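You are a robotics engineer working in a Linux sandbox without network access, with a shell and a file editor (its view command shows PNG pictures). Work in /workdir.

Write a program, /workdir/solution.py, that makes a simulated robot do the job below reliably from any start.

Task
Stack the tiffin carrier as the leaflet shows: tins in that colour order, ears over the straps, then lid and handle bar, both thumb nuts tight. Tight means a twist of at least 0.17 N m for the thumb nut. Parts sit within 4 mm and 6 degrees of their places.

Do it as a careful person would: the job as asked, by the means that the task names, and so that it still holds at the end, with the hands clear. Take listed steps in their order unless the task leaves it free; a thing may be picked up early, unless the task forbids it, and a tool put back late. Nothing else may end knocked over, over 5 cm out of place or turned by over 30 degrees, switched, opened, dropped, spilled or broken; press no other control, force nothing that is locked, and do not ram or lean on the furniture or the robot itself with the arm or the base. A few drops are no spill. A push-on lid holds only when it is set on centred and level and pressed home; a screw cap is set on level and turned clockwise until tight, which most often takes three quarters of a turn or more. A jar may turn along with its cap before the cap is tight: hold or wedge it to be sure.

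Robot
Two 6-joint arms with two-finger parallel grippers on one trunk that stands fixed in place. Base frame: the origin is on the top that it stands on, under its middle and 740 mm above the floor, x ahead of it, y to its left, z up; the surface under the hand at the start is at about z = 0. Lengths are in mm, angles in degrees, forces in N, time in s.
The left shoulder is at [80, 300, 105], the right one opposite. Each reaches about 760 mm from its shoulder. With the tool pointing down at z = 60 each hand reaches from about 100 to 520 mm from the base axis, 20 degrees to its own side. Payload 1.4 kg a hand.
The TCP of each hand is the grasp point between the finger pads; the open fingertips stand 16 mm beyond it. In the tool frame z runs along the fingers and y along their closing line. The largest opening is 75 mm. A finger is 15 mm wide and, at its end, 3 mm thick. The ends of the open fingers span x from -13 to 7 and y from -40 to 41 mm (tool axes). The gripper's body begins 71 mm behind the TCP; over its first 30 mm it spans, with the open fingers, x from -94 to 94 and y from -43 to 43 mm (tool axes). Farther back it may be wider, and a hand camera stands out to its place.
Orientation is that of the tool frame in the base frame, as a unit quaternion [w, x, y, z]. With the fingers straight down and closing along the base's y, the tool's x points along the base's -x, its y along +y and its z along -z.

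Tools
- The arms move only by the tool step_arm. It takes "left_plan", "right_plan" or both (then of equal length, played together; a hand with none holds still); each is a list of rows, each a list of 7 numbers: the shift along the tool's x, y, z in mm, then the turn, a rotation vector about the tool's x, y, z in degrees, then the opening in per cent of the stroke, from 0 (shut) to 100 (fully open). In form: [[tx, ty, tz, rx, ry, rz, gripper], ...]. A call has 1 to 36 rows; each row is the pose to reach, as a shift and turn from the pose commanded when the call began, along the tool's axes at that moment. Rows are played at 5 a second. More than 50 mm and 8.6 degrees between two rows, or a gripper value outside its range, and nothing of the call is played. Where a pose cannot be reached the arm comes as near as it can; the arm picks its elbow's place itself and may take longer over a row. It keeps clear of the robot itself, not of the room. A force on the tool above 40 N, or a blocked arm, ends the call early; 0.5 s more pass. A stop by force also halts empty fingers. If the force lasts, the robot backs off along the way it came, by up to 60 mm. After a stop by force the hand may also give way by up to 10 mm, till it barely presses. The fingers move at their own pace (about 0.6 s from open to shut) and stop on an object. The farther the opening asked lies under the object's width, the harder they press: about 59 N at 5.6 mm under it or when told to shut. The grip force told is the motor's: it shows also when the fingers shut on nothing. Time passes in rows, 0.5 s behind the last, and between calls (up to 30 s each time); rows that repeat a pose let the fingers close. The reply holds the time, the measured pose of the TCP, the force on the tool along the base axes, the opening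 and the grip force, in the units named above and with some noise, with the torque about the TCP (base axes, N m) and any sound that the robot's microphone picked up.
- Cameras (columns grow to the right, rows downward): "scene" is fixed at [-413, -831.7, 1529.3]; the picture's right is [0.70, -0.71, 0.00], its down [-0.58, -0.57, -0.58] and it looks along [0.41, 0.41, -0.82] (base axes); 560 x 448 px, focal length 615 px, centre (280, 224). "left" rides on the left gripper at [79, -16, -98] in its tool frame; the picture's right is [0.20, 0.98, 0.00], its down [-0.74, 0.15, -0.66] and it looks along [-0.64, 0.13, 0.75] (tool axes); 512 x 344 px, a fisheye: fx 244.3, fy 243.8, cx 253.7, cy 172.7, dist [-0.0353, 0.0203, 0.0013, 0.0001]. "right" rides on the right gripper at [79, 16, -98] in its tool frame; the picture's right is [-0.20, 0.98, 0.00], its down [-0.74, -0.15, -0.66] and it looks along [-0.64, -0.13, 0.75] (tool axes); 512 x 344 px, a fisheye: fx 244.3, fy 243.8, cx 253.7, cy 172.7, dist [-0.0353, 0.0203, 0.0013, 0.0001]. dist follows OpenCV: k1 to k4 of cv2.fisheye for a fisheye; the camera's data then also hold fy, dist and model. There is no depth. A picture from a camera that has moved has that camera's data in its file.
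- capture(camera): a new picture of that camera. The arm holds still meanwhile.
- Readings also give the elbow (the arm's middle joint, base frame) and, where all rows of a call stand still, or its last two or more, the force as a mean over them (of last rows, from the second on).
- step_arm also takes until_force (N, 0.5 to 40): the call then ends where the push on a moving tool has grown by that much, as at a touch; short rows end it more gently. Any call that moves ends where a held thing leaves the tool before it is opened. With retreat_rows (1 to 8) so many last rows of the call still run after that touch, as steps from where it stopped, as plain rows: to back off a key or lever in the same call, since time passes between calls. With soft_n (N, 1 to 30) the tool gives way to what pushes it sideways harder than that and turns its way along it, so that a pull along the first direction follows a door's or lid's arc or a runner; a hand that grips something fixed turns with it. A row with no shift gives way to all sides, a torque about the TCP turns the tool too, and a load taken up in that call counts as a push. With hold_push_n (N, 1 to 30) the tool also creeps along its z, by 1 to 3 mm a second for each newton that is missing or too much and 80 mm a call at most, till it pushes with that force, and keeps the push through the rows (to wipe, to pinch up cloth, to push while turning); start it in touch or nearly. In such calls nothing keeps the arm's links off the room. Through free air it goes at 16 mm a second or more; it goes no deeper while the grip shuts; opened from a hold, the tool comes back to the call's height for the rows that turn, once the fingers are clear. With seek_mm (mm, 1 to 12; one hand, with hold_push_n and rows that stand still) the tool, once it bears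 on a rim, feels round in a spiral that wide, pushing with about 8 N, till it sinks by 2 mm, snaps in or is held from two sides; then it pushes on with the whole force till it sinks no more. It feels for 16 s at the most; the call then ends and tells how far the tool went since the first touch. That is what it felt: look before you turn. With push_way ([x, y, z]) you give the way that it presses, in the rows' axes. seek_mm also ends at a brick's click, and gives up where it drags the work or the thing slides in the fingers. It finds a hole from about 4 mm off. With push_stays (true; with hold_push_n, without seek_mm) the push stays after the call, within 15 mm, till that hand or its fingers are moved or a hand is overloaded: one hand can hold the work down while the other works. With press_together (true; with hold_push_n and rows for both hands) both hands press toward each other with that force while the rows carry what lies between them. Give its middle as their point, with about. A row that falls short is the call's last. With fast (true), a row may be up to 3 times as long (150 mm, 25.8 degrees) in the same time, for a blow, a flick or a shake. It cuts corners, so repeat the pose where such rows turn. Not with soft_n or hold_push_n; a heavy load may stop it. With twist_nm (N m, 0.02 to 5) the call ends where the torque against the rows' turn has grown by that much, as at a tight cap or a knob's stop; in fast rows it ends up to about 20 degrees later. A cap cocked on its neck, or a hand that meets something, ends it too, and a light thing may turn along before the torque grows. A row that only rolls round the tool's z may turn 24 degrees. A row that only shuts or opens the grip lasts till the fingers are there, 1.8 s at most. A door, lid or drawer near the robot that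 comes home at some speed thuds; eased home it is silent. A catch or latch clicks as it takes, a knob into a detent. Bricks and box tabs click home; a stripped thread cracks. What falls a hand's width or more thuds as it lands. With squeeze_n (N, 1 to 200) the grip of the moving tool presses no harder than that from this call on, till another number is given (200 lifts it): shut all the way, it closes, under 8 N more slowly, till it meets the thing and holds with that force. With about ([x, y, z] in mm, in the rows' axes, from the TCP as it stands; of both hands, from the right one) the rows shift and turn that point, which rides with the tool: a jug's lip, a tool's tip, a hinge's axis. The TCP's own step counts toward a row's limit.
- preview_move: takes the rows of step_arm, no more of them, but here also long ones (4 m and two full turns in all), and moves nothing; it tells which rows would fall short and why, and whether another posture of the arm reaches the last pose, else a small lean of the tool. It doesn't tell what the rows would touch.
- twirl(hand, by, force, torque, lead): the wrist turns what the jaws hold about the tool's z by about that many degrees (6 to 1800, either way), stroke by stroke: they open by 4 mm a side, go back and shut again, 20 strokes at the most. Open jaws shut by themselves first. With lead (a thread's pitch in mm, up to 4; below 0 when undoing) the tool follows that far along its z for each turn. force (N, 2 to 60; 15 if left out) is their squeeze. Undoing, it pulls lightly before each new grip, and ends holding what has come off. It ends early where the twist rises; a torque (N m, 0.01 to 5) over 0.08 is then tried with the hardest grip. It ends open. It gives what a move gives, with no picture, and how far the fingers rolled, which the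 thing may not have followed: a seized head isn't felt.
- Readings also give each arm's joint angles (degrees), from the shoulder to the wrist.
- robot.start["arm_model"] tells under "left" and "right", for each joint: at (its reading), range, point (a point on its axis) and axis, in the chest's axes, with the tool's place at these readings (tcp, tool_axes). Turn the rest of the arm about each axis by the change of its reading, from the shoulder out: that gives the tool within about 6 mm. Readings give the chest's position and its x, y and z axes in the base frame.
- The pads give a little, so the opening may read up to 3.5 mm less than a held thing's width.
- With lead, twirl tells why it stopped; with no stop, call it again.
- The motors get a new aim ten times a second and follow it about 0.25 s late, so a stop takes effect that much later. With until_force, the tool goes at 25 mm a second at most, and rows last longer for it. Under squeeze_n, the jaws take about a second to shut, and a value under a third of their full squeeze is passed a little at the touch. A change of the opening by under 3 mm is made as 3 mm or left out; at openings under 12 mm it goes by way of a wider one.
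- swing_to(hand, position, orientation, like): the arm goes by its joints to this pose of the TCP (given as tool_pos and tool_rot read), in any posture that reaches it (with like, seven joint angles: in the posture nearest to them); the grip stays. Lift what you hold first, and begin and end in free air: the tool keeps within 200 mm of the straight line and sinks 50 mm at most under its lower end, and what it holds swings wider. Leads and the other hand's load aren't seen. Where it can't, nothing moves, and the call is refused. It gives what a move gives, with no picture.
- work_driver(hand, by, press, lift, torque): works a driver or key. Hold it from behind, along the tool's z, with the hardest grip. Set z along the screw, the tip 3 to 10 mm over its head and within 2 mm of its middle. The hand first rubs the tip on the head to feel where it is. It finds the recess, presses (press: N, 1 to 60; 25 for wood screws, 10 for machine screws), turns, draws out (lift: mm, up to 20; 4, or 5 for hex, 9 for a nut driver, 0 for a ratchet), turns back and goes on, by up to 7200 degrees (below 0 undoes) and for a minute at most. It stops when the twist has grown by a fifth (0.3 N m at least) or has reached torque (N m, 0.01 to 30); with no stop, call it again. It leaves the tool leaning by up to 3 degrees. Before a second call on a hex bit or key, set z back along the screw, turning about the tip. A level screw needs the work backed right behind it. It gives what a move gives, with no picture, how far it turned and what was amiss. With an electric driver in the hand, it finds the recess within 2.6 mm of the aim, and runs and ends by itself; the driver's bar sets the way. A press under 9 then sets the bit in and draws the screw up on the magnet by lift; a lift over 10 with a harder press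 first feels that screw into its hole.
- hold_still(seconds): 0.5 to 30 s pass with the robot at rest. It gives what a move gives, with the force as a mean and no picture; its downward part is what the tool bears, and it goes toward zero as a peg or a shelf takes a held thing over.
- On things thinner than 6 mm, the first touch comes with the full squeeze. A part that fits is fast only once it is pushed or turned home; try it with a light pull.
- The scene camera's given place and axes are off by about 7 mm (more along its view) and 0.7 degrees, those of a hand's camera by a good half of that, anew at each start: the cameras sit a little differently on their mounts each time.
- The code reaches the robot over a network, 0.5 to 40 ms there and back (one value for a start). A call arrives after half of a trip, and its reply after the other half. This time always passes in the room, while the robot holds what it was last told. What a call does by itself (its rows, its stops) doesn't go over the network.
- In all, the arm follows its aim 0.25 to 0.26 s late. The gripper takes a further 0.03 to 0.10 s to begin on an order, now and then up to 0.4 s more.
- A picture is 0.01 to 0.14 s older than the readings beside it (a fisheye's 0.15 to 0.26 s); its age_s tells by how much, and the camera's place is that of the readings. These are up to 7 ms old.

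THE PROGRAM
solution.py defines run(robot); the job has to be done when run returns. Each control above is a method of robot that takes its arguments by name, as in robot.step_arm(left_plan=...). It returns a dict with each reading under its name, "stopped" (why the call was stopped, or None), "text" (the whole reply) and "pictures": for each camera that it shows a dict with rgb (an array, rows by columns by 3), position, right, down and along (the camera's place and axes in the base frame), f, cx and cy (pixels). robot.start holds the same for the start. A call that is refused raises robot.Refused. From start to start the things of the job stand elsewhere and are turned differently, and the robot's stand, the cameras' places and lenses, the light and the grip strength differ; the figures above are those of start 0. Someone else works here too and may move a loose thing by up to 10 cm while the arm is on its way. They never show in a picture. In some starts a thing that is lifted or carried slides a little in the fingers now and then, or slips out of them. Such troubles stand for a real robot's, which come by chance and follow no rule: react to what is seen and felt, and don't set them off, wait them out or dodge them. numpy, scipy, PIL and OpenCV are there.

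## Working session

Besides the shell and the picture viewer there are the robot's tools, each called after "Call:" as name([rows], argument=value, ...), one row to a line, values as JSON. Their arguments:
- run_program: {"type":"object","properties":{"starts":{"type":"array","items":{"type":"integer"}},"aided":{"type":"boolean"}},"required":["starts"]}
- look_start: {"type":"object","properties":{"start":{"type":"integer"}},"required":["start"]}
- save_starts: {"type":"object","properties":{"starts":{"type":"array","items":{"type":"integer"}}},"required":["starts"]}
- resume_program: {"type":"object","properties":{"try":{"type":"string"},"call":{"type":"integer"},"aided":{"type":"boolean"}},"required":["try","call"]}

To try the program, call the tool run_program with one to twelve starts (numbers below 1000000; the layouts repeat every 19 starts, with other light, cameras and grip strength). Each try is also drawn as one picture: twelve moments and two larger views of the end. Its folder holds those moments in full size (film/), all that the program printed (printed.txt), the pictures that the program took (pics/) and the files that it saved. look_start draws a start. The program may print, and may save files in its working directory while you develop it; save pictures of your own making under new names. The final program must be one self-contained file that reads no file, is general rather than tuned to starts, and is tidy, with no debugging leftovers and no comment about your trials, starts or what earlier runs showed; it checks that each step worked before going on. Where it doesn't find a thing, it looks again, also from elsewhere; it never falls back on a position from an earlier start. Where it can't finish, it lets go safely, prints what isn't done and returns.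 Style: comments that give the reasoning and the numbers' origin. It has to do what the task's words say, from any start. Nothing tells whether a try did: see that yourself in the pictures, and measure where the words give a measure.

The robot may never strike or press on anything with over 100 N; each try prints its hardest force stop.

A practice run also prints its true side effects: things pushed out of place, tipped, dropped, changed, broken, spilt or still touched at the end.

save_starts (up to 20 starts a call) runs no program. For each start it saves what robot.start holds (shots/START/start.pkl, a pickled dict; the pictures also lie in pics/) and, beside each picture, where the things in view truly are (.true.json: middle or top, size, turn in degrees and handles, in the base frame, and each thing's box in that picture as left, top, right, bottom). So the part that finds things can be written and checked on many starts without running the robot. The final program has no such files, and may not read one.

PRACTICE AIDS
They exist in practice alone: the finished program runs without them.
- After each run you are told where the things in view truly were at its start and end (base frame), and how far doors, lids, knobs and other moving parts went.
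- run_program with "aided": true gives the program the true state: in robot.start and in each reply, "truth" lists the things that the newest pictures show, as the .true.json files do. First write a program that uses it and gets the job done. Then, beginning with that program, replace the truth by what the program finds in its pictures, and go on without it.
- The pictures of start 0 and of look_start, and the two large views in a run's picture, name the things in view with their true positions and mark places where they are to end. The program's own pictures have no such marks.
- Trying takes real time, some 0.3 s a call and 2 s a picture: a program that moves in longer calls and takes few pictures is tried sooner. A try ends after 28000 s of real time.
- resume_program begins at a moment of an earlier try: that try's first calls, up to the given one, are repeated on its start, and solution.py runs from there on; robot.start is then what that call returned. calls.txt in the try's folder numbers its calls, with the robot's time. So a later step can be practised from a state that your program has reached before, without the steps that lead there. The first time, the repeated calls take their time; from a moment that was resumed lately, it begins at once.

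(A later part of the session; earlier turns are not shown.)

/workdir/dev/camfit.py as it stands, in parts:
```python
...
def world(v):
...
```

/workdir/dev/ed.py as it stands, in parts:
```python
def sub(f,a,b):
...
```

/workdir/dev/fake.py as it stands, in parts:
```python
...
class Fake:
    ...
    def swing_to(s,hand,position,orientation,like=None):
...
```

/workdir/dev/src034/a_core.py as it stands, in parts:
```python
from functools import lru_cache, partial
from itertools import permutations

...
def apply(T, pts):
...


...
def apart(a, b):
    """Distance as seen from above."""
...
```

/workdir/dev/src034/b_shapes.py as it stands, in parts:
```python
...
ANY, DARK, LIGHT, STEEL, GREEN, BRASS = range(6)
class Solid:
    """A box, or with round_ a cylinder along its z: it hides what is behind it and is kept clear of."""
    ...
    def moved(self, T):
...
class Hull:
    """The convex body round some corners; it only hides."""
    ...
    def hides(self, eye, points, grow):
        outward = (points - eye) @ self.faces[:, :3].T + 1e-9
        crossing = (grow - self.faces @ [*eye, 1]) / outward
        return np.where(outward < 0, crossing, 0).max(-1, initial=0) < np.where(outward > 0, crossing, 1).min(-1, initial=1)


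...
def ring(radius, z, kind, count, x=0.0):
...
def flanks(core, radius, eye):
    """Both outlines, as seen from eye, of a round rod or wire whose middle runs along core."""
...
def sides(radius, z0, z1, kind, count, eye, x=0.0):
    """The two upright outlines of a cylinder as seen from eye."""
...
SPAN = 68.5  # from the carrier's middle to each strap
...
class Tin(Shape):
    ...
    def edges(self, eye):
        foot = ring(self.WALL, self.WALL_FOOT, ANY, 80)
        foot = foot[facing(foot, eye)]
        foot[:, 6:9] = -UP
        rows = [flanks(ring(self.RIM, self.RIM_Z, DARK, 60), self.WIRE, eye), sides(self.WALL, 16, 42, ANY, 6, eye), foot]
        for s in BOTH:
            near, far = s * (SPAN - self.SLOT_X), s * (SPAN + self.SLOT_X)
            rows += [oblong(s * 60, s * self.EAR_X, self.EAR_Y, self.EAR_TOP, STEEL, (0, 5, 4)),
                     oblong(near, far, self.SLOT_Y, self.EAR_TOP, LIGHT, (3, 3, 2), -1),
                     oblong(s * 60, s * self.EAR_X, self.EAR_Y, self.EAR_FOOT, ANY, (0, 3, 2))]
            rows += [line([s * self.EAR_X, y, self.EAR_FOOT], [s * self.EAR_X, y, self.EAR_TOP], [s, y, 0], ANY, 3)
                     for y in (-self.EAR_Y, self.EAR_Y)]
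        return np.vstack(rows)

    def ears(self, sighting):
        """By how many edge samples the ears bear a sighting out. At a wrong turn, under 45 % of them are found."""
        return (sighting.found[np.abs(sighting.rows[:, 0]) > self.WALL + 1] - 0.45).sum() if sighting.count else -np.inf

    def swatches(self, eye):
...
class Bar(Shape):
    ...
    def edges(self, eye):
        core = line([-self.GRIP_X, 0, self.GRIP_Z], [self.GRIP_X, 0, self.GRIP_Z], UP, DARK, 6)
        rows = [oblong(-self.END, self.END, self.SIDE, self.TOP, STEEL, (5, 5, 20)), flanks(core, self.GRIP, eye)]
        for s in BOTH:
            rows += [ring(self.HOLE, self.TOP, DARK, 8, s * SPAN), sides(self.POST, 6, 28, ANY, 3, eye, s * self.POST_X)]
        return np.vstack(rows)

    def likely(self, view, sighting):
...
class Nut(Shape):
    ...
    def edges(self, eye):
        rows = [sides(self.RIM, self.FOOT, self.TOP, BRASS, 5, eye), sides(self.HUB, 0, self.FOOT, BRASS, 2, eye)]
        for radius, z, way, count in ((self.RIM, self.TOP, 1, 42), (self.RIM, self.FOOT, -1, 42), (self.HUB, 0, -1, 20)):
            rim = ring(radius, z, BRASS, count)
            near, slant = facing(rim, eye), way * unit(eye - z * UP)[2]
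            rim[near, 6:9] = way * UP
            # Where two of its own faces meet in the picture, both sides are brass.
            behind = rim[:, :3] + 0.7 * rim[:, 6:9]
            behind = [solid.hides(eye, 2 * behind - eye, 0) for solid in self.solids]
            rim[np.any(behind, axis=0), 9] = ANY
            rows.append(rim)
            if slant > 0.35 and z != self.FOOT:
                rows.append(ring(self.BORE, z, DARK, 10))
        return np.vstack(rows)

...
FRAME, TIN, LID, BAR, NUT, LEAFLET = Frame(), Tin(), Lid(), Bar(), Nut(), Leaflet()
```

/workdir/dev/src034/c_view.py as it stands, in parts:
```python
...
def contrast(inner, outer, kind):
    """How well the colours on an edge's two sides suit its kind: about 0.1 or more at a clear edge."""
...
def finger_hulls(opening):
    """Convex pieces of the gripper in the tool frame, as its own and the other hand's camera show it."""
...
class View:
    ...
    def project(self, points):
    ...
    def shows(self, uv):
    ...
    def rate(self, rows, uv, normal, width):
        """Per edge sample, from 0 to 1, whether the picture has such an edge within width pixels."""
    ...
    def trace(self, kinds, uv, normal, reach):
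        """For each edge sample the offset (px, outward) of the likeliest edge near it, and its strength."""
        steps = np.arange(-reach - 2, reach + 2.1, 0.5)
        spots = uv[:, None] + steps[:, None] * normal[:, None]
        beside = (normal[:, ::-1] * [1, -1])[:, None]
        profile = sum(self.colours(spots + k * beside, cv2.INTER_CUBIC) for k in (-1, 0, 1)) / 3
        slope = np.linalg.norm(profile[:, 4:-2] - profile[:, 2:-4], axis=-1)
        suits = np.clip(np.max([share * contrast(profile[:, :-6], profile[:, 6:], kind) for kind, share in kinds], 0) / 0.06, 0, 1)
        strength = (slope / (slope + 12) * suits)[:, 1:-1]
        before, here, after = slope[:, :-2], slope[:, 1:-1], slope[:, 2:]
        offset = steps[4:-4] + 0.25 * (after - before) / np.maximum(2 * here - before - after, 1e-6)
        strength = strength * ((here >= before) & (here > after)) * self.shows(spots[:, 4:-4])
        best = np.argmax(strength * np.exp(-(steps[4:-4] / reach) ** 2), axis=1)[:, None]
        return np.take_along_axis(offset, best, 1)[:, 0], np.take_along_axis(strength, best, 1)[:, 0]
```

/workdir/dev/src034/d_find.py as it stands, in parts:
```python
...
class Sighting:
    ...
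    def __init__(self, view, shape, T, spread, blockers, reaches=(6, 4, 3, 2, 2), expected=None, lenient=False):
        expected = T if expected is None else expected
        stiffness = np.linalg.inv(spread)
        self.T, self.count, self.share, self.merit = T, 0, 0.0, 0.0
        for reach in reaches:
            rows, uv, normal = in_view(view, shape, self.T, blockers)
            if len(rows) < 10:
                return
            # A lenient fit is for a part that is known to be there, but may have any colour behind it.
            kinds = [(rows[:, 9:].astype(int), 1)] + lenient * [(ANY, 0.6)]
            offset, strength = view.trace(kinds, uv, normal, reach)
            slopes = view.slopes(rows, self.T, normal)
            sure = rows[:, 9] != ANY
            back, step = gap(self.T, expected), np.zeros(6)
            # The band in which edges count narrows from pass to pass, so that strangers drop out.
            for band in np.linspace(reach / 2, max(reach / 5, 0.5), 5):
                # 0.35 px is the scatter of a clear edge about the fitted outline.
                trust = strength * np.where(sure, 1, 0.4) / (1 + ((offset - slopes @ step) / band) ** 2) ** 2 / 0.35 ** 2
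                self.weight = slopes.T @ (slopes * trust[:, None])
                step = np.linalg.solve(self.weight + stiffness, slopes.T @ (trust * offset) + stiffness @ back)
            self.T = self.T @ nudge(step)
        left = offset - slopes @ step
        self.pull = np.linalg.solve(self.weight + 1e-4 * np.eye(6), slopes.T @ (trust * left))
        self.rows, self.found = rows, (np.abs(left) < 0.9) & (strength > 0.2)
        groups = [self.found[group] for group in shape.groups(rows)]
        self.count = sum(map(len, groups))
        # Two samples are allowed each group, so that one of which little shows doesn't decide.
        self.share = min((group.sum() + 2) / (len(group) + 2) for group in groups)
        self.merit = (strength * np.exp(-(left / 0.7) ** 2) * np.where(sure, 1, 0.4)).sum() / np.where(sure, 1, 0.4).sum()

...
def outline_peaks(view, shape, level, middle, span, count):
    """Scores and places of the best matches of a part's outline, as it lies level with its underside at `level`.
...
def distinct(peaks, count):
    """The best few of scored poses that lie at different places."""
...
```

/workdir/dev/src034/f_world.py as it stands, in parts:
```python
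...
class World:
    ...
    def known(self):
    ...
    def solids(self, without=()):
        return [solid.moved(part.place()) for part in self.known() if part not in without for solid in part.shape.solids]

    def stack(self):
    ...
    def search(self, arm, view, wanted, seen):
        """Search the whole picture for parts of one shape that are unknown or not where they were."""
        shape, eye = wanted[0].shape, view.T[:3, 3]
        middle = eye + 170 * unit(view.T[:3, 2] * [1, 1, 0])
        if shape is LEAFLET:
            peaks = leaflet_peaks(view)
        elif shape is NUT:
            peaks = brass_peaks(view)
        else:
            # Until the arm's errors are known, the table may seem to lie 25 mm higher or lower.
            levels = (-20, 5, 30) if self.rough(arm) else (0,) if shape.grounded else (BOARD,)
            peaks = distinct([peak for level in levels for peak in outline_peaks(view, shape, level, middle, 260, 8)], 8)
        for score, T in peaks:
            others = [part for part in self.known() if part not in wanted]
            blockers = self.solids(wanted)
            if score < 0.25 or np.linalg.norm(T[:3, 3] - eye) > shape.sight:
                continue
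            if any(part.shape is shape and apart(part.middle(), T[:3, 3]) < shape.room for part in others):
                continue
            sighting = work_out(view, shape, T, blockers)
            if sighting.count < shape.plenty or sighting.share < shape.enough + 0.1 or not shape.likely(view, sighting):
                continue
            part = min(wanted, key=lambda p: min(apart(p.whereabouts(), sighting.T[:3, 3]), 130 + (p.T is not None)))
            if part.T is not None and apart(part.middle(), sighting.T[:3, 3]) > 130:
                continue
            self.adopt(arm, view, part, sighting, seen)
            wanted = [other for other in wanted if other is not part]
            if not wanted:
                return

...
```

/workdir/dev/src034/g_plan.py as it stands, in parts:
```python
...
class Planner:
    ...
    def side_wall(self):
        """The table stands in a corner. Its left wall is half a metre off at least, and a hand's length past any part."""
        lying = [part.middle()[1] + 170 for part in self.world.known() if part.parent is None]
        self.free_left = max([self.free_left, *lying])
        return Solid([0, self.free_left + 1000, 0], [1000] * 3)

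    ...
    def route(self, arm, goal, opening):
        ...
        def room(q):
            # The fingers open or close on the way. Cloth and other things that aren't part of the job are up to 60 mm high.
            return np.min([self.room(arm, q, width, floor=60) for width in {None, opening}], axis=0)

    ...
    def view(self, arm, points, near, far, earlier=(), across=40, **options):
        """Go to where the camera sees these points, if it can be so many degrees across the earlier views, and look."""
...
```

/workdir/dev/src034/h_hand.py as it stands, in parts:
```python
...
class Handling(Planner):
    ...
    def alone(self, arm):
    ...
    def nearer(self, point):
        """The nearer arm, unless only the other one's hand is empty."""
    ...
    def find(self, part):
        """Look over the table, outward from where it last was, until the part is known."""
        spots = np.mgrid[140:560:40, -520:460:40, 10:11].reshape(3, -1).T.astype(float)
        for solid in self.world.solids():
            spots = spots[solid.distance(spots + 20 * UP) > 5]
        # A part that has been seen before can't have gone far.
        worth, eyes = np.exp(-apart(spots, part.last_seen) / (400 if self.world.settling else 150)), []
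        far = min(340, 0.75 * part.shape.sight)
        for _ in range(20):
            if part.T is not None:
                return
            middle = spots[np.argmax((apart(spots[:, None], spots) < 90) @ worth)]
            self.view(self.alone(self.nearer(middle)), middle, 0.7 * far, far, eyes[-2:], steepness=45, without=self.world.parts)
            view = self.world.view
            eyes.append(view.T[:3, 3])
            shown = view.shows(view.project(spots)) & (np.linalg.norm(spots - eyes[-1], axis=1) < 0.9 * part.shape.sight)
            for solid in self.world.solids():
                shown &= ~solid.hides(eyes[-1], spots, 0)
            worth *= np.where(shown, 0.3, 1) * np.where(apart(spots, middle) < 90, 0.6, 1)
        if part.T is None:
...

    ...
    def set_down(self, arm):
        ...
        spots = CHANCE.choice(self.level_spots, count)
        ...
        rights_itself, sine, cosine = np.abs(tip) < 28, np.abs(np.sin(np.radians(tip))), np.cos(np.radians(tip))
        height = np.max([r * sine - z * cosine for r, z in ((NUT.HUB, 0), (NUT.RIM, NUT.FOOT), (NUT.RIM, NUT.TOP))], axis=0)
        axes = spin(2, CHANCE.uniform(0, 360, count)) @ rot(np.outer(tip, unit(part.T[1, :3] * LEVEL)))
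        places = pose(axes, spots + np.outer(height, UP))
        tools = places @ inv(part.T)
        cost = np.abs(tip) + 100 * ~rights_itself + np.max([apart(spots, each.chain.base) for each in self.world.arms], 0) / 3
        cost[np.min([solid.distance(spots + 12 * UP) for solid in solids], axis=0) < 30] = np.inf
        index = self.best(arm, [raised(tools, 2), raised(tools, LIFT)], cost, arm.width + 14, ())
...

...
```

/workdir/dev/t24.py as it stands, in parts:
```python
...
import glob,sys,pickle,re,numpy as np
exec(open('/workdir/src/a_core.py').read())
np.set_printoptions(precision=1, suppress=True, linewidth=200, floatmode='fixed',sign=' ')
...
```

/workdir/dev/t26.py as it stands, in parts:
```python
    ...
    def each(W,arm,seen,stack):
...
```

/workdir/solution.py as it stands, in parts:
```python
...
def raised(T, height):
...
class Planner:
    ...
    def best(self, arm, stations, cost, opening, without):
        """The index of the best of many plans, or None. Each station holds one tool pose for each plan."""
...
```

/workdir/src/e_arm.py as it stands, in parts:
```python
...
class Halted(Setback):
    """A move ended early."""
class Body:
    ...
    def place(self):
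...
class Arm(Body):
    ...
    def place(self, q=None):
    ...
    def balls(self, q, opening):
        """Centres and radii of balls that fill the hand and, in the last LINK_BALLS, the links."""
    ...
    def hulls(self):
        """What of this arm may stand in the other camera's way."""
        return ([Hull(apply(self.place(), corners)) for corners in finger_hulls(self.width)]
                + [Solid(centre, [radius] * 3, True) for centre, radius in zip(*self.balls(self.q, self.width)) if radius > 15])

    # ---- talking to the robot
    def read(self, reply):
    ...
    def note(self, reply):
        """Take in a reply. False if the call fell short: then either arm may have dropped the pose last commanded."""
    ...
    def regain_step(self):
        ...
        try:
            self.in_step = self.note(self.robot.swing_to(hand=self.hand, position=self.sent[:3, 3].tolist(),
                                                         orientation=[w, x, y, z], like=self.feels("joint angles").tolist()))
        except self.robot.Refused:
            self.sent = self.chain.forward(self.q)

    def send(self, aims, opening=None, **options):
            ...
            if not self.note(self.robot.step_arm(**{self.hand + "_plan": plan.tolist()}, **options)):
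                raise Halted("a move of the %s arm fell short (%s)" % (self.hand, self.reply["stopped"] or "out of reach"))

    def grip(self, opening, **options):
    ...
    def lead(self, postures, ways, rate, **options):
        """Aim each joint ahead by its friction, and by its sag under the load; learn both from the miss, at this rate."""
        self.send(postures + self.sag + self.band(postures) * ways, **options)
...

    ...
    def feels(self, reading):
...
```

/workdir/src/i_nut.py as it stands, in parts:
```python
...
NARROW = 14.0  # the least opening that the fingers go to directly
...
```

```bash
cd /workdir && cat src/j_job.py
```

```text
# ---------------------------------------------------------------- the job

HOVER = 5.0  # a part is aimed from this high above what it goes onto


class Job(Handling):
    """The steps of the leaflet. The right arm assembles; the left one brings what lies too far away."""

    def __init__(self, robot):
        super().__init__(World(robot))
        self.right, self.left = self.world.arms
        self.hues, self.looks_in_vain, self.both_cameras = [], 0, False

    def survey(self):
        """Look over the table with both hands' cameras, which also tells how far off the arms' readings are."""
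        world = self.world
        if world.view is None:
            # Nothing is known yet, so straight up is the only safe way.
            for arm in world.arms:
                arm.glide(pose(tool_axes(0, 40), arm.middle() * LEVEL + [-20, 0, 270]), 30)
        for arm, spots in ((self.right, [(340, -150), (330, -330), (230, -330), (330, 20), (340, -150)]),
                           (self.left, [(330, 100), (380, 230), (280, 60)])):
            eyes = []
            for spot in spots:
                self.view(self.alone(arm), [*spot, 20], 280, 380, eyes[-1:], steepness=45, without=world.parts)
                eyes.append(arm.camera.middle())
        for part in world.parts:
            self.find(part)
        world.settling = False
        self.level_spots = [part.middle() for part in world.tins]

    def read_leaflet(self):
        """Put the tins in the order of the coloured bands in the drawing of the finished carrier."""
        leaflet, eyes = self.world.leaflet, []
        for _ in range(4):
            leaflet.tints = {}
            bands = apply(leaflet.place(), np.vstack(LEAFLET.swatches(None)))
            self.view(self.alone(self.right), bands, 200, 340, eyes, steepness=20, without=[leaflet])
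            eyes.append(self.right.camera.middle())
            self.hues = [leaflet.hue(band) for band in range(3)]
            if self.sort_tins(0) > 0.8:
                return
            for tin in self.world.tins:
                self.examine(tin)
        raise Setback("the leaflet's colours can't be matched to the tins")

    def sort_tins(self, level):
        """Put the tins from this level up in the leaflet's order. Returns the worst match of hues (1: the same)."""
        orders = list(permutations(self.world.tins[level:]))
        fits = np.array([[tin.hue() @ hue for tin, hue in zip(order, self.hues[level:])] for order in orders])
        best = np.argmax(fits.sum(1))
        self.world.tins[level:] = orders[best]
        say("order", fits[best])  # dev
        return fits[best].min()

    def bring(self, part, seat, heights):
        """Get the part into the right hand and above the frame. Returns its seat, turned as the hold needs it."""
        frame, right = self.world.frame, self.right
        self.find(frame)
        if part.T is None or part.credit < 1 or part.shape is NUT:
            self.examine(part)
        for _ in range(4):
            uses = [frame.place() @ raised(seat, height) for height in heights]
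            if tilt(part.place()) < 10 and self.plan_hold(self.alone(right), part, uses):
                break
            arm = self.alone(self.nearer(part.middle()))
            self.take(arm, part)
            self.set_down(arm)
        seat = seat @ self.take(self.alone(right), part, uses)
        # First clear above the studs, in case the frame has been moved.
        self.looks_in_vain = 0
        for _ in range(3):
            goal = self.tool_over(raised(seat, heights[-1]))
            self.travel(right, right.posture(goal))
            self.watch()
            planned, goal = goal, self.tool_over(raised(seat, heights[-1]))
            if apart(planned[:3, 3], goal[:3, 3]) < 4:
                if right.can_glide(goal):
                    right.settle(goal, 2.5)
                return seat
        raise Setback("the frame doesn't stand still")

    def tool_at(self, place):
        """The tool's pose that has the held part at this place on the frame."""
        return self.world.frame.place() @ place @ inv(self.right.held.T)

    def tool_over(self, place):
        """Like tool_at, but a tin is 25 mm higher, as its bottom has to clear the studs, and may tip a little for it."""
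        part, low = self.right.held, self.tool_at(place)
        high = self.right.above(low, 25 * (part.shape is TIN))
        return shifted(high, ((low - high) @ part.T)[:3, 3] * LEVEL)

    def on_frame(self, part):
        return inv(self.world.frame.place()) @ part.place()

    def watch(self):
        """See the held part and, at least at every third look, the frame."""
        world = self.world
        across = self.both_cameras and world.shows_stack(world.look(self.left))
        if not self.sees_load(self.right):
            raise Setback("the %s isn't to be seen in the hand" % self.right.held.name)
        self.looks_in_vain = 0 if across or world.shows_stack(world.seen) else self.looks_in_vain + 1
        if self.looks_in_vain >= 3:
            raise Setback("the frame isn't where it was")

    def look_across(self, meeting, points):
        """Bring the left camera to see, across the right one's view, where the held part meets the frame."""
        eye, points = self.right.camera.middle(), apply(self.world.frame.place() @ meeting, points)
        return any(self.view(self.left, point - 4 * UP, 120, 190, [eye], 60, steepness=10, without=[self.world.frame])
                   for point in sorted(points, key=lambda point: -apart(point, eye)))

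    def offer(self, target, points, play):
        """Aim the held part at this place on the frame, lower it by 5 mm more, and see where it gets to."""
        arm, frame = self.right, self.world.frame
        for _ in range(3):
            self.watch()
            if arm.aim(frame.place() @ target, points, 0.6 * play, HOVER) < 2:
                break
        arm.dip(arm.landing(frame.place() @ target, points)[0] * arm.per_degree() + 5.5)
        self.world.loosen(frame, NUDGED)
        self.watch()
        return self.on_frame(arm.held)

    def mate(self, meeting, points, play):
        """Start the held part onto the frame. At `meeting` these points of it just reach what they go over.

        `play` is what they have to spare there, along and across the frame. The arm gives by 1 mm or more for each
        newton, so a miss presses with a few newtons only.
        """
        arm, frame, points, play = self.right, self.world.frame, np.array(points, float), np.array(play)
        self.watch()
        arm.glide(arm.above(self.tool_at(meeting), HOVER + 1), 4)
        # The pictures may mislead, mostly along the line of sight. These are guesses at where the part seems to be
        # when it fits; each miss rules out those near it.
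        count, sight = 600, unit(apply(inv(frame.place() @ meeting), arm.camera.middle()) * LEVEL)
        guesses = upright(CHANCE.normal(0, 0.35, (count, 3)) * LEVEL + CHANCE.laplace(0, 1, (count, 1)) * sight,
                          CHANCE.normal(0, 0.6, count))
        spots, chances, guess = apply(guesses, points), np.ones(count), np.eye(4)

        def would_fit(at):
            return np.exp(-(np.linalg.norm((at - spots)[..., :2] / play, axis=-1) ** 4).sum(-1))

        try:
            self.both_cameras = self.looks_in_vain > 1 and self.look_across(meeting, points)
            for attempt in range(12):
                reached = inv(meeting) @ self.offer(meeting @ guess, points, play)
                heights = apply(reached, points)[:, 2] - points[:, 2]
                say("dipped", arm.held.name, gap(np.eye(4), guess)[[0, 1, 5]], "seen", (apply(reached, points) - points).ravel(), "tilt %.1f" % tilt(reached), arm.reply["right_contact_force"])  # dev
                if heights.max() < -2.5 and tilt(reached) < 8:
                    return
                arm.dip(heights.min() - HOVER)
                self.world.loosen(frame, NUDGED)
                if attempt == 0 and not self.both_cameras and self.look_across(meeting, points):
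                    self.both_cameras = True
                    continue
                for tried in (guess, reached):
                    chances *= 1 - 0.8 * would_fit(apply(tried, points))
                guess = guesses[np.argmax(would_fit(spots[:, None]) @ chances)]
        finally:
            self.both_cameras = False
            self.park(self.left)
        raise Setback("the %s doesn't go on" % arm.held.name)

    def lower(self, seat):
        """Slide the held part down onto its seat, press it home lightly, let go and see that it sits."""
        arm, part, frame = self.right, self.right.held, self.world.frame
        top = arm.place()
        if self.on_frame(part)[2, 3] > seat[2, 3] + 15:
            arm.glide(self.tool_at(raised(seat, 8)), free=False)
            self.world.loosen(frame, 4 * NUDGED)
            self.watch()
            say("  near", gap(seat, self.on_frame(part)), arm.reply["right_contact_force"])  # dev
            arm.settle(self.tool_at(raised(seat, 8)), 1.2)
        arm.glide(self.tool_at(raised(seat, -5)), 3, free=False)
        self.world.loosen(frame, NUDGED)
        self.watch()
        say("  down", gap(seat, self.on_frame(part)), arm.reply["right_contact_force"])  # dev
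        if self.on_frame(part)[2, 3] < seat[2, 3] - 3:
            raise Setback("nothing bears the %s" % part.name)
        self.let_go(arm, frame, part.shape.width)
        self.world.loosen(frame, NUDGED)
        self.world.look(arm)
        if top[2, 3] > arm.middle()[2]:
            arm.glide(top, 25)
        if not self.sits(part, seat):
            raise Setback("the %s doesn't sit right" % part.name)

    def sits(self, part, seat):
        """Whether the part is seen down on its seat all round. One that was lost above the frame is tried there."""
        world, frame, eyes, shown = self.world, self.world.frame, [], False
        self.find(frame)
        off = apply(inv(frame.place() @ seat), part.whereabouts())
        if apart(off, 0) > 40 or off[2] < -20:
            return False
        if part.T is None:
            world.assume(part, seat, spread_of(2, 4, 3, 1), frame)
        world.hand_over(part, frame, spread_of(1, 1, 1, 0.5))
        for _ in range(3):
            seen = self.view(self.alone(self.right), apply(part.place(), part.shape.balls[:, :3]),
                             *part.shape.close, eyes, without=world.stack())
            eyes.append(self.right.camera.middle())
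            shown |= part in seen
            # A tin's rim would fit just as well with its ears beside the straps.
            if part not in seen or (part.shape is TIN and TIN.ears(seen[part]) < 1):
                continue
            rise = (apply(part.T, part.shape.balls[:, :3]) - apply(seat, part.shape.balls[:, :3]))[:, 2].max()
            turn = 0 if part.shape.round else abs(wrap(heading(part.T[:3, 0]), 180))
            say("  sits", part.name, shown, gap(seat, part.T), "rise %.1f" % rise)  # dev
            # The task allows 4 mm and 6 degrees; a nut may already be down its thread.
            if apart(part.T[:3, 3], seat[:3, 3]) < 3.5 and turn < 5 and -THREAD - 3.5 < rise < 3.5:
                return True
        world.hand_over(part, None, 0)
        if not shown:
            world.forget(part)
        return False

    def stack_tin(self, level):
        z = TIN_SEATS[level]
        if self.sits(self.world.tins[level], upright(z * UP)):
            return
        self.find(self.world.tins[level])
        self.sort_tins(level)
        studs, straps = (top - TIN.EAR_FOOT - z for top in (FRAME.STUD_TOP, FRAME.STRAP_TOP))
        seat = self.bring(self.world.tins[level], upright(z * UP), [0, studs / 3, 2 * studs / 3, studs + 18])
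        ears = [[s * SPAN, 0, TIN.EAR_FOOT] for s in BOTH]
        # An ear has 1 mm to spare on each side of a strap. Along its slot a stud leaves it more, and across the
        # slot the stud then guides it.
        self.mate(raised(seat, studs), ears, (1, 3))
        self.mate(raised(seat, straps), ears, (6, 1))
        self.lower(seat)

    def put_lid(self):
        lid, seat = self.world.lid, upright(LID_SEAT * UP)
        if not self.sits(lid, seat):
            self.lower(self.bring(lid, seat, [0, 55]))

    def put_bar(self):
        bar, seat, studs = self.world.bar, upright(BAR_SEAT * UP), FRAME.STUD_TOP - BAR_SEAT
        if not self.sits(bar, seat):
            seat = self.bring(bar, seat, [0, studs + 18])
            # Its holes have 0.5 mm to spare, and the studs' rounded tips add about as much.
            self.mate(raised(seat, studs), [[s * SPAN, 0, 0] for s in BOTH], (0.9, 0.9))
            self.lower(seat)

    def screw_on(self, nut):
        """Set a nut on a free stud, the farther one first, and run it down."""
        world, arm = self.world, self.right
        placed = [other.T[0, 3] for other in world.nuts if other.parent is world.frame and other is not nut]
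        studs = [[s * SPAN, 0, NUT_SEAT + THREAD] for s in BOTH if all(s * x < 0 for x in placed)]
        seat = upright(max(studs, key=lambda point: apart(apply(world.frame.place(), point), arm.chain.base)))
        if nut.parent is not world.frame and not any(self.sits(nut, upright(stud)) for stud in studs):
            top = FRAME.STUD_TOP - seat[2, 3]
            seat = self.bring(nut, seat, [0, top + 18])
            self.mate(raised(seat, top), [[0, 0, 0]], (0.7, 0.7))
            self.lower(seat)
        Turner(self, arm, nut).run_down()

    def tighten(self, nut):
        """The hand on the nut's side of the carrier turns it, which leaves the other one room to steady that."""
        if nut.parent is not self.world.frame:
            self.screw_on(nut)
        middle = self.world.frame.middle()
        leftward = unit(unit(self.left.chain.base - middle) - unit(self.right.chain.base - middle))
        # Where it is about even, chance decides, so that a new try may have the hands the other way round.
        on_left = (nut.middle() - middle) @ leftward / SPAN > CHANCE.uniform(0.2, 0.6)
        for arm in (self.left, self.right) if on_left else (self.right, self.left):
            turner = Turner(self, arm, nut)
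            plan = turner.plan_steadying()
            if plan:
                return turner.tighten(*plan)
        raise Setback("the hands have no room to tighten the thumb nut")

    def steps(self):
        ordinals, nuts = ("first", "second", "third"), self.world.nuts
        return ([("find the parts", self.survey), ("read the leaflet", self.read_leaflet)]
                + [("stack the %s tin" % ordinals[level], partial(self.stack_tin, level)) for level in range(3)]
                + [("put on the lid", self.put_lid), ("put on the handle bar", self.put_bar)]
                + [("screw on the %s nut" % nth, partial(self.screw_on, nut)) for nth, nut in zip(ordinals, nuts)]
                + [("tighten the %s nut" % nth, partial(self.tighten, nut)) for nth, nut in zip(ordinals, nuts)])

    def persist(self, step):
        """Try a step until it has worked, with both hands made free before each new try. False if it never did."""
        for attempt in range(7):
            try:
                if attempt:
                    self.recover()
                step()
                checkpoint(self)  # dev
                return True
            except (Setback, self.right.robot.Refused, np.linalg.LinAlgError) as setback:
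                print("Setback: %s." % setback)
                say("SETBACK", setback, [f.name for f in traceback.extract_tb(setback.__traceback__)][1:])  # dev
        return False

    def stand_back(self):
        try:
            self.recover()
        finally:
            for arm in self.world.arms:
                self.park(arm)


def run(robot):
    job = Job(robot)
    steps = job.steps()
    while steps and job.persist(steps[0][1]):
        steps.pop(0)
    if not job.persist(job.stand_back):
        steps.append(("get the hands clear", job.stand_back))
    if steps:
        print("Not done: %s." % ", ".join(name for name, _ in steps))
    else:
        print("The tiffin carrier is stacked and both thumb nuts are tight.")
```

```bash
cd /workdir && cp -r src /tmp/src_before_tidy && cat > /tmp/e1.py <<'EOF'
exec(open('/workdir/dev/ed.py').read())
sub('a_core.py','from functools import lru_cache, partial\n','''"""Stack a tiffin carrier as its leaflet shows: three tins, the lid, the handle bar and two thumb nuts.

The ears have 1 mm to spare on the straps, while the arms' readings are millimetres and degrees off. So all is
measured in the hand cameras' pictures: each part's edges are fitted to them, and one Kalman filter works out both
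the parts' poses and the arms' errors. A held part and the frame show in the same picture, so they are aligned to
each other directly. Each step is checked by sight or by the motors' torque; after a setback the hands are made
free, the parts are found anew, and the step is tried again.

Lengths are in mm, angles in degrees, forces in N; a pose is a 4 x 4 matrix.
"""
from functools import lru_cache, partial
''')
sub('b_shapes.py','''        return np.where(outward < 0, crossing, 0).max(-1, initial=0) < np.where(outward > 0, crossing, 1).min(-1, initial=1)
''','''        enters = np.where(outward < 0, crossing, 0).max(-1, initial=0)
        return enters < np.where(outward > 0, crossing, 1).min(-1, initial=1)
''')
sub('b_shapes.py','''        rows = [flanks(ring(self.RIM, self.RIM_Z, DARK, 60), self.WIRE, eye), sides(self.WALL, 16, 42, ANY, 6, eye), foot]
''','''        rows = [flanks(ring(self.RIM, self.RIM_Z, DARK, 60), self.WIRE, eye),
                sides(self.WALL, 16, 42, ANY, 6, eye), foot]
''')
sub('b_shapes.py','''        return (sighting.found[np.abs(sighting.rows[:, 0]) > self.WALL + 1] - 0.45).sum() if sighting.count else -np.inf
''','''        if not sighting.count:
            return -np.inf
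        return (sighting.found[np.abs(sighting.rows[:, 0]) > self.WALL + 1] - 0.45).sum()
''')
sub('b_shapes.py','''            rows += [ring(self.HOLE, self.TOP, DARK, 8, s * SPAN), sides(self.POST, 6, 28, ANY, 3, eye, s * self.POST_X)]
''','''            rows += [ring(self.HOLE, self.TOP, DARK, 8, s * SPAN),
                     sides(self.POST, 6, 28, ANY, 3, eye, s * self.POST_X)]
''')
sub('b_shapes.py','''        for radius, z, way, count in ((self.RIM, self.TOP, 1, 42), (self.RIM, self.FOOT, -1, 42), (self.HUB, 0, -1, 20)):
''','''        circles = (self.RIM, self.TOP, 1, 42), (self.RIM, self.FOOT, -1, 42), (self.HUB, 0, -1, 20)
        for radius, z, way, count in circles:
''')
sub('c_view.py','''        suits = np.clip(np.max([share * contrast(profile[:, :-6], profile[:, 6:], kind) for kind, share in kinds], 0) / 0.06, 0, 1)
        strength = (slope / (slope + 12) * suits)[:, 1:-1]
''','''        suits = np.max([share * contrast(profile[:, :-6], profile[:, 6:], kind) for kind, share in kinds], 0)
        strength = (slope / (slope + 12) * np.clip(suits / 0.06, 0, 1))[:, 1:-1]
''')
sub('d_find.py','''            sure = rows[:, 9] != ANY
''','''            # An edge of no particular kind is more often another thing's.
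            worth = np.where(rows[:, 9] == ANY, 0.4, 1)
''')
sub('d_find.py','''trust = strength * np.where(sure, 1, 0.4) / (1''','''trust = strength * worth / (1''')
sub('d_find.py','''* np.where(sure, 1, 0.4)).sum() / np.where(sure, 1, 0.4).sum()''','''* worth).sum() / worth.sum()''')
sub('e_arm.py','''        return ([Hull(apply(self.place(), corners)) for corners in finger_hulls(self.width)]
                + [Solid(centre, [radius] * 3, True) for centre, radius in zip(*self.balls(self.q, self.width)) if radius > 15])
''','''        balls = zip(*self.balls(self.q, self.width))
        return ([Hull(apply(self.place(), corners)) for corners in finger_hulls(self.width)]
                + [Solid(centre, [radius] * 3, True) for centre, radius in balls if radius > 15])
''')
sub('e_arm.py','''            self.in_step = self.note(self.robot.swing_to(hand=self.hand, position=self.sent[:3, 3].tolist(),
                                                         orientation=[w, x, y, z], like=self.feels("joint angles").tolist()))
''','''            reply = self.robot.swing_to(hand=self.hand, position=self.sent[:3, 3].tolist(), orientation=[w, x, y, z],
                                        like=self.feels("joint angles").tolist())
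            self.in_step = self.note(reply)
''')
sub('e_arm.py','''                raise Halted("a move of the %s arm fell short (%s)" % (self.hand, self.reply["stopped"] or "out of reach"))
''','''                why = self.reply["stopped"] or "out of reach"
                raise Halted("a move of the %s arm fell short (%s)" % (self.hand, why))
''')
sub('e_arm.py','''"""Aim each joint ahead by its friction, and by its sag under the load; learn both from the miss, at this rate."""''','''"""Aim each joint ahead by its friction and its sag under the load; learn both from the miss, at this rate."""''')
sub('f_world.py','''        return [solid.moved(part.place()) for part in self.known() if part not in without for solid in part.shape.solids]
''','''        parts = [part for part in self.known() if part not in without]
        return [solid.moved(part.place()) for part in parts for solid in part.shape.solids]
''')
sub('f_world.py','''            peaks = distinct([peak for level in levels for peak in outline_peaks(view, shape, level, middle, 260, 8)], 8)
''','''            peaks = distinct([peak for z in levels for peak in outline_peaks(view, shape, z, middle, 260, 8)], 8)
''')
sub('g_plan.py','''"""The table stands in a corner. Its left wall is half a metre off at least, and a hand's length past any part."""''','''"""The table stands in a corner. The left wall is at least half a metre off, and 170 mm past any part."""''')
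sub('g_plan.py','''            # The fingers open or close on the way. Cloth and other things that aren't part of the job are up to 60 mm high.
''','''            # The fingers open or close on the way. Things that aren't part of the job are up to 60 mm high.
''')
sub('h_hand.py','''            self.view(self.alone(self.nearer(middle)), middle, 0.7 * far, far, eyes[-2:], steepness=45, without=self.world.parts)
''','''            arm = self.alone(self.nearer(middle))
            self.view(arm, middle, 0.7 * far, far, eyes[-2:], steepness=45, without=self.world.parts)
''')
sub('h_hand.py','''            shown = view.shows(view.project(spots)) & (np.linalg.norm(spots - eyes[-1], axis=1) < 0.9 * part.shape.sight)
''','''            shown = view.shows(view.project(spots))
            shown &= np.linalg.norm(spots - eyes[-1], axis=1) < 0.9 * part.shape.sight
''')
sub('h_hand.py','''        height = np.max([r * sine - z * cosine for r, z in ((NUT.HUB, 0), (NUT.RIM, NUT.FOOT), (NUT.RIM, NUT.TOP))], axis=0)
''','''        circles = (NUT.HUB, 0), (NUT.RIM, NUT.FOOT), (NUT.RIM, NUT.TOP)
        height = np.max([radius * sine - z * cosine for radius, z in circles], axis=0)
''')
sub('h_hand.py','''        cost = np.abs(tip) + 100 * ~rights_itself + np.max([apart(spots, each.chain.base) for each in self.world.arms], 0) / 3
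''','''        reach = np.max([apart(spots, each.chain.base) for each in self.world.arms], 0)
        cost = np.abs(tip) + 100 * ~rights_itself + reach / 3
''')
sub('j_job.py','''            except (Setback, self.right.robot.Refused, np.linalg.LinAlgError) as setback:
''','''            # A posture out of reach is NaN, which the geometry answers with a ValueError.
            except (Setback, self.right.robot.Refused, ValueError) as setback:
''')
EOF
python3 /tmp/e1.py && dev/build.sh && awk 'length>120 {print FNR": "length}' solution.py; grep -n "sure" src/d_find.py; python3 -c "import numpy as np; print(np.__version__, issubclass(np.linalg.LinAlgError, ValueError))"; export OMP_NUM_THREADS=1 OPENBLAS_NUM_THREADS=1; timeout 550 python3 dev/t30.py 2 7 2>&1 | tail -20
```

```text
2410 solution.py
2038: 128
2190: 121
2.3.5 True
 down(240,159 tip 0) down(240,159 tip -0) | 2 [] True 23s cpu
 down(253,5 tip 0) down(253,5 tip -0) | 7 [] True 24s cpu
```

```bash
cd /workdir && sed -n '2038p;2190p' solution.py
```

```text
                index = self.hands.best(helper, [raised(tools, 14), raised(tools, 40)], lean / 8 + (roll / 60) ** 2, NARROW, ())
        """Like tool_at, but a tin is 25 mm higher, as its bottom has to clear the studs, and may tip a little for it."""
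```

```bash
cd /workdir && cat > /tmp/e2.py <<'EOF'
exec(open('/workdir/dev/ed.py').read())
sub('i_nut.py','''                index = self.hands.best(helper, [raised(tools, 14), raised(tools, 40)], lean / 8 + (roll / 60) ** 2, NARROW, ())
''','''                cost = lean / 8 + (roll / 60) ** 2
                index = self.hands.best(helper, [raised(tools, 14), raised(tools, 40)], cost, NARROW, ())
''')
sub('j_job.py','''"""Like tool_at, but a tin is 25 mm higher, as its bottom has to clear the studs, and may tip a little for it."""''','''"""Like tool_at, but a tin is 25 mm higher, so that its bottom clears the studs; it may tip a little."""''')
EOF
python3 /tmp/e2.py && dev/build.sh && awk 'length>120 {print FNR": "length}' solution.py; cp solution.py dev/final036.py; grep -n "say(\|checkpoint\|traceback\|truth\|open(" solution.py; python3 -m pyflakes solution.py 2>&1 | head
```

```text
2411 solution.py
python3.13: No module named pyflakes
```

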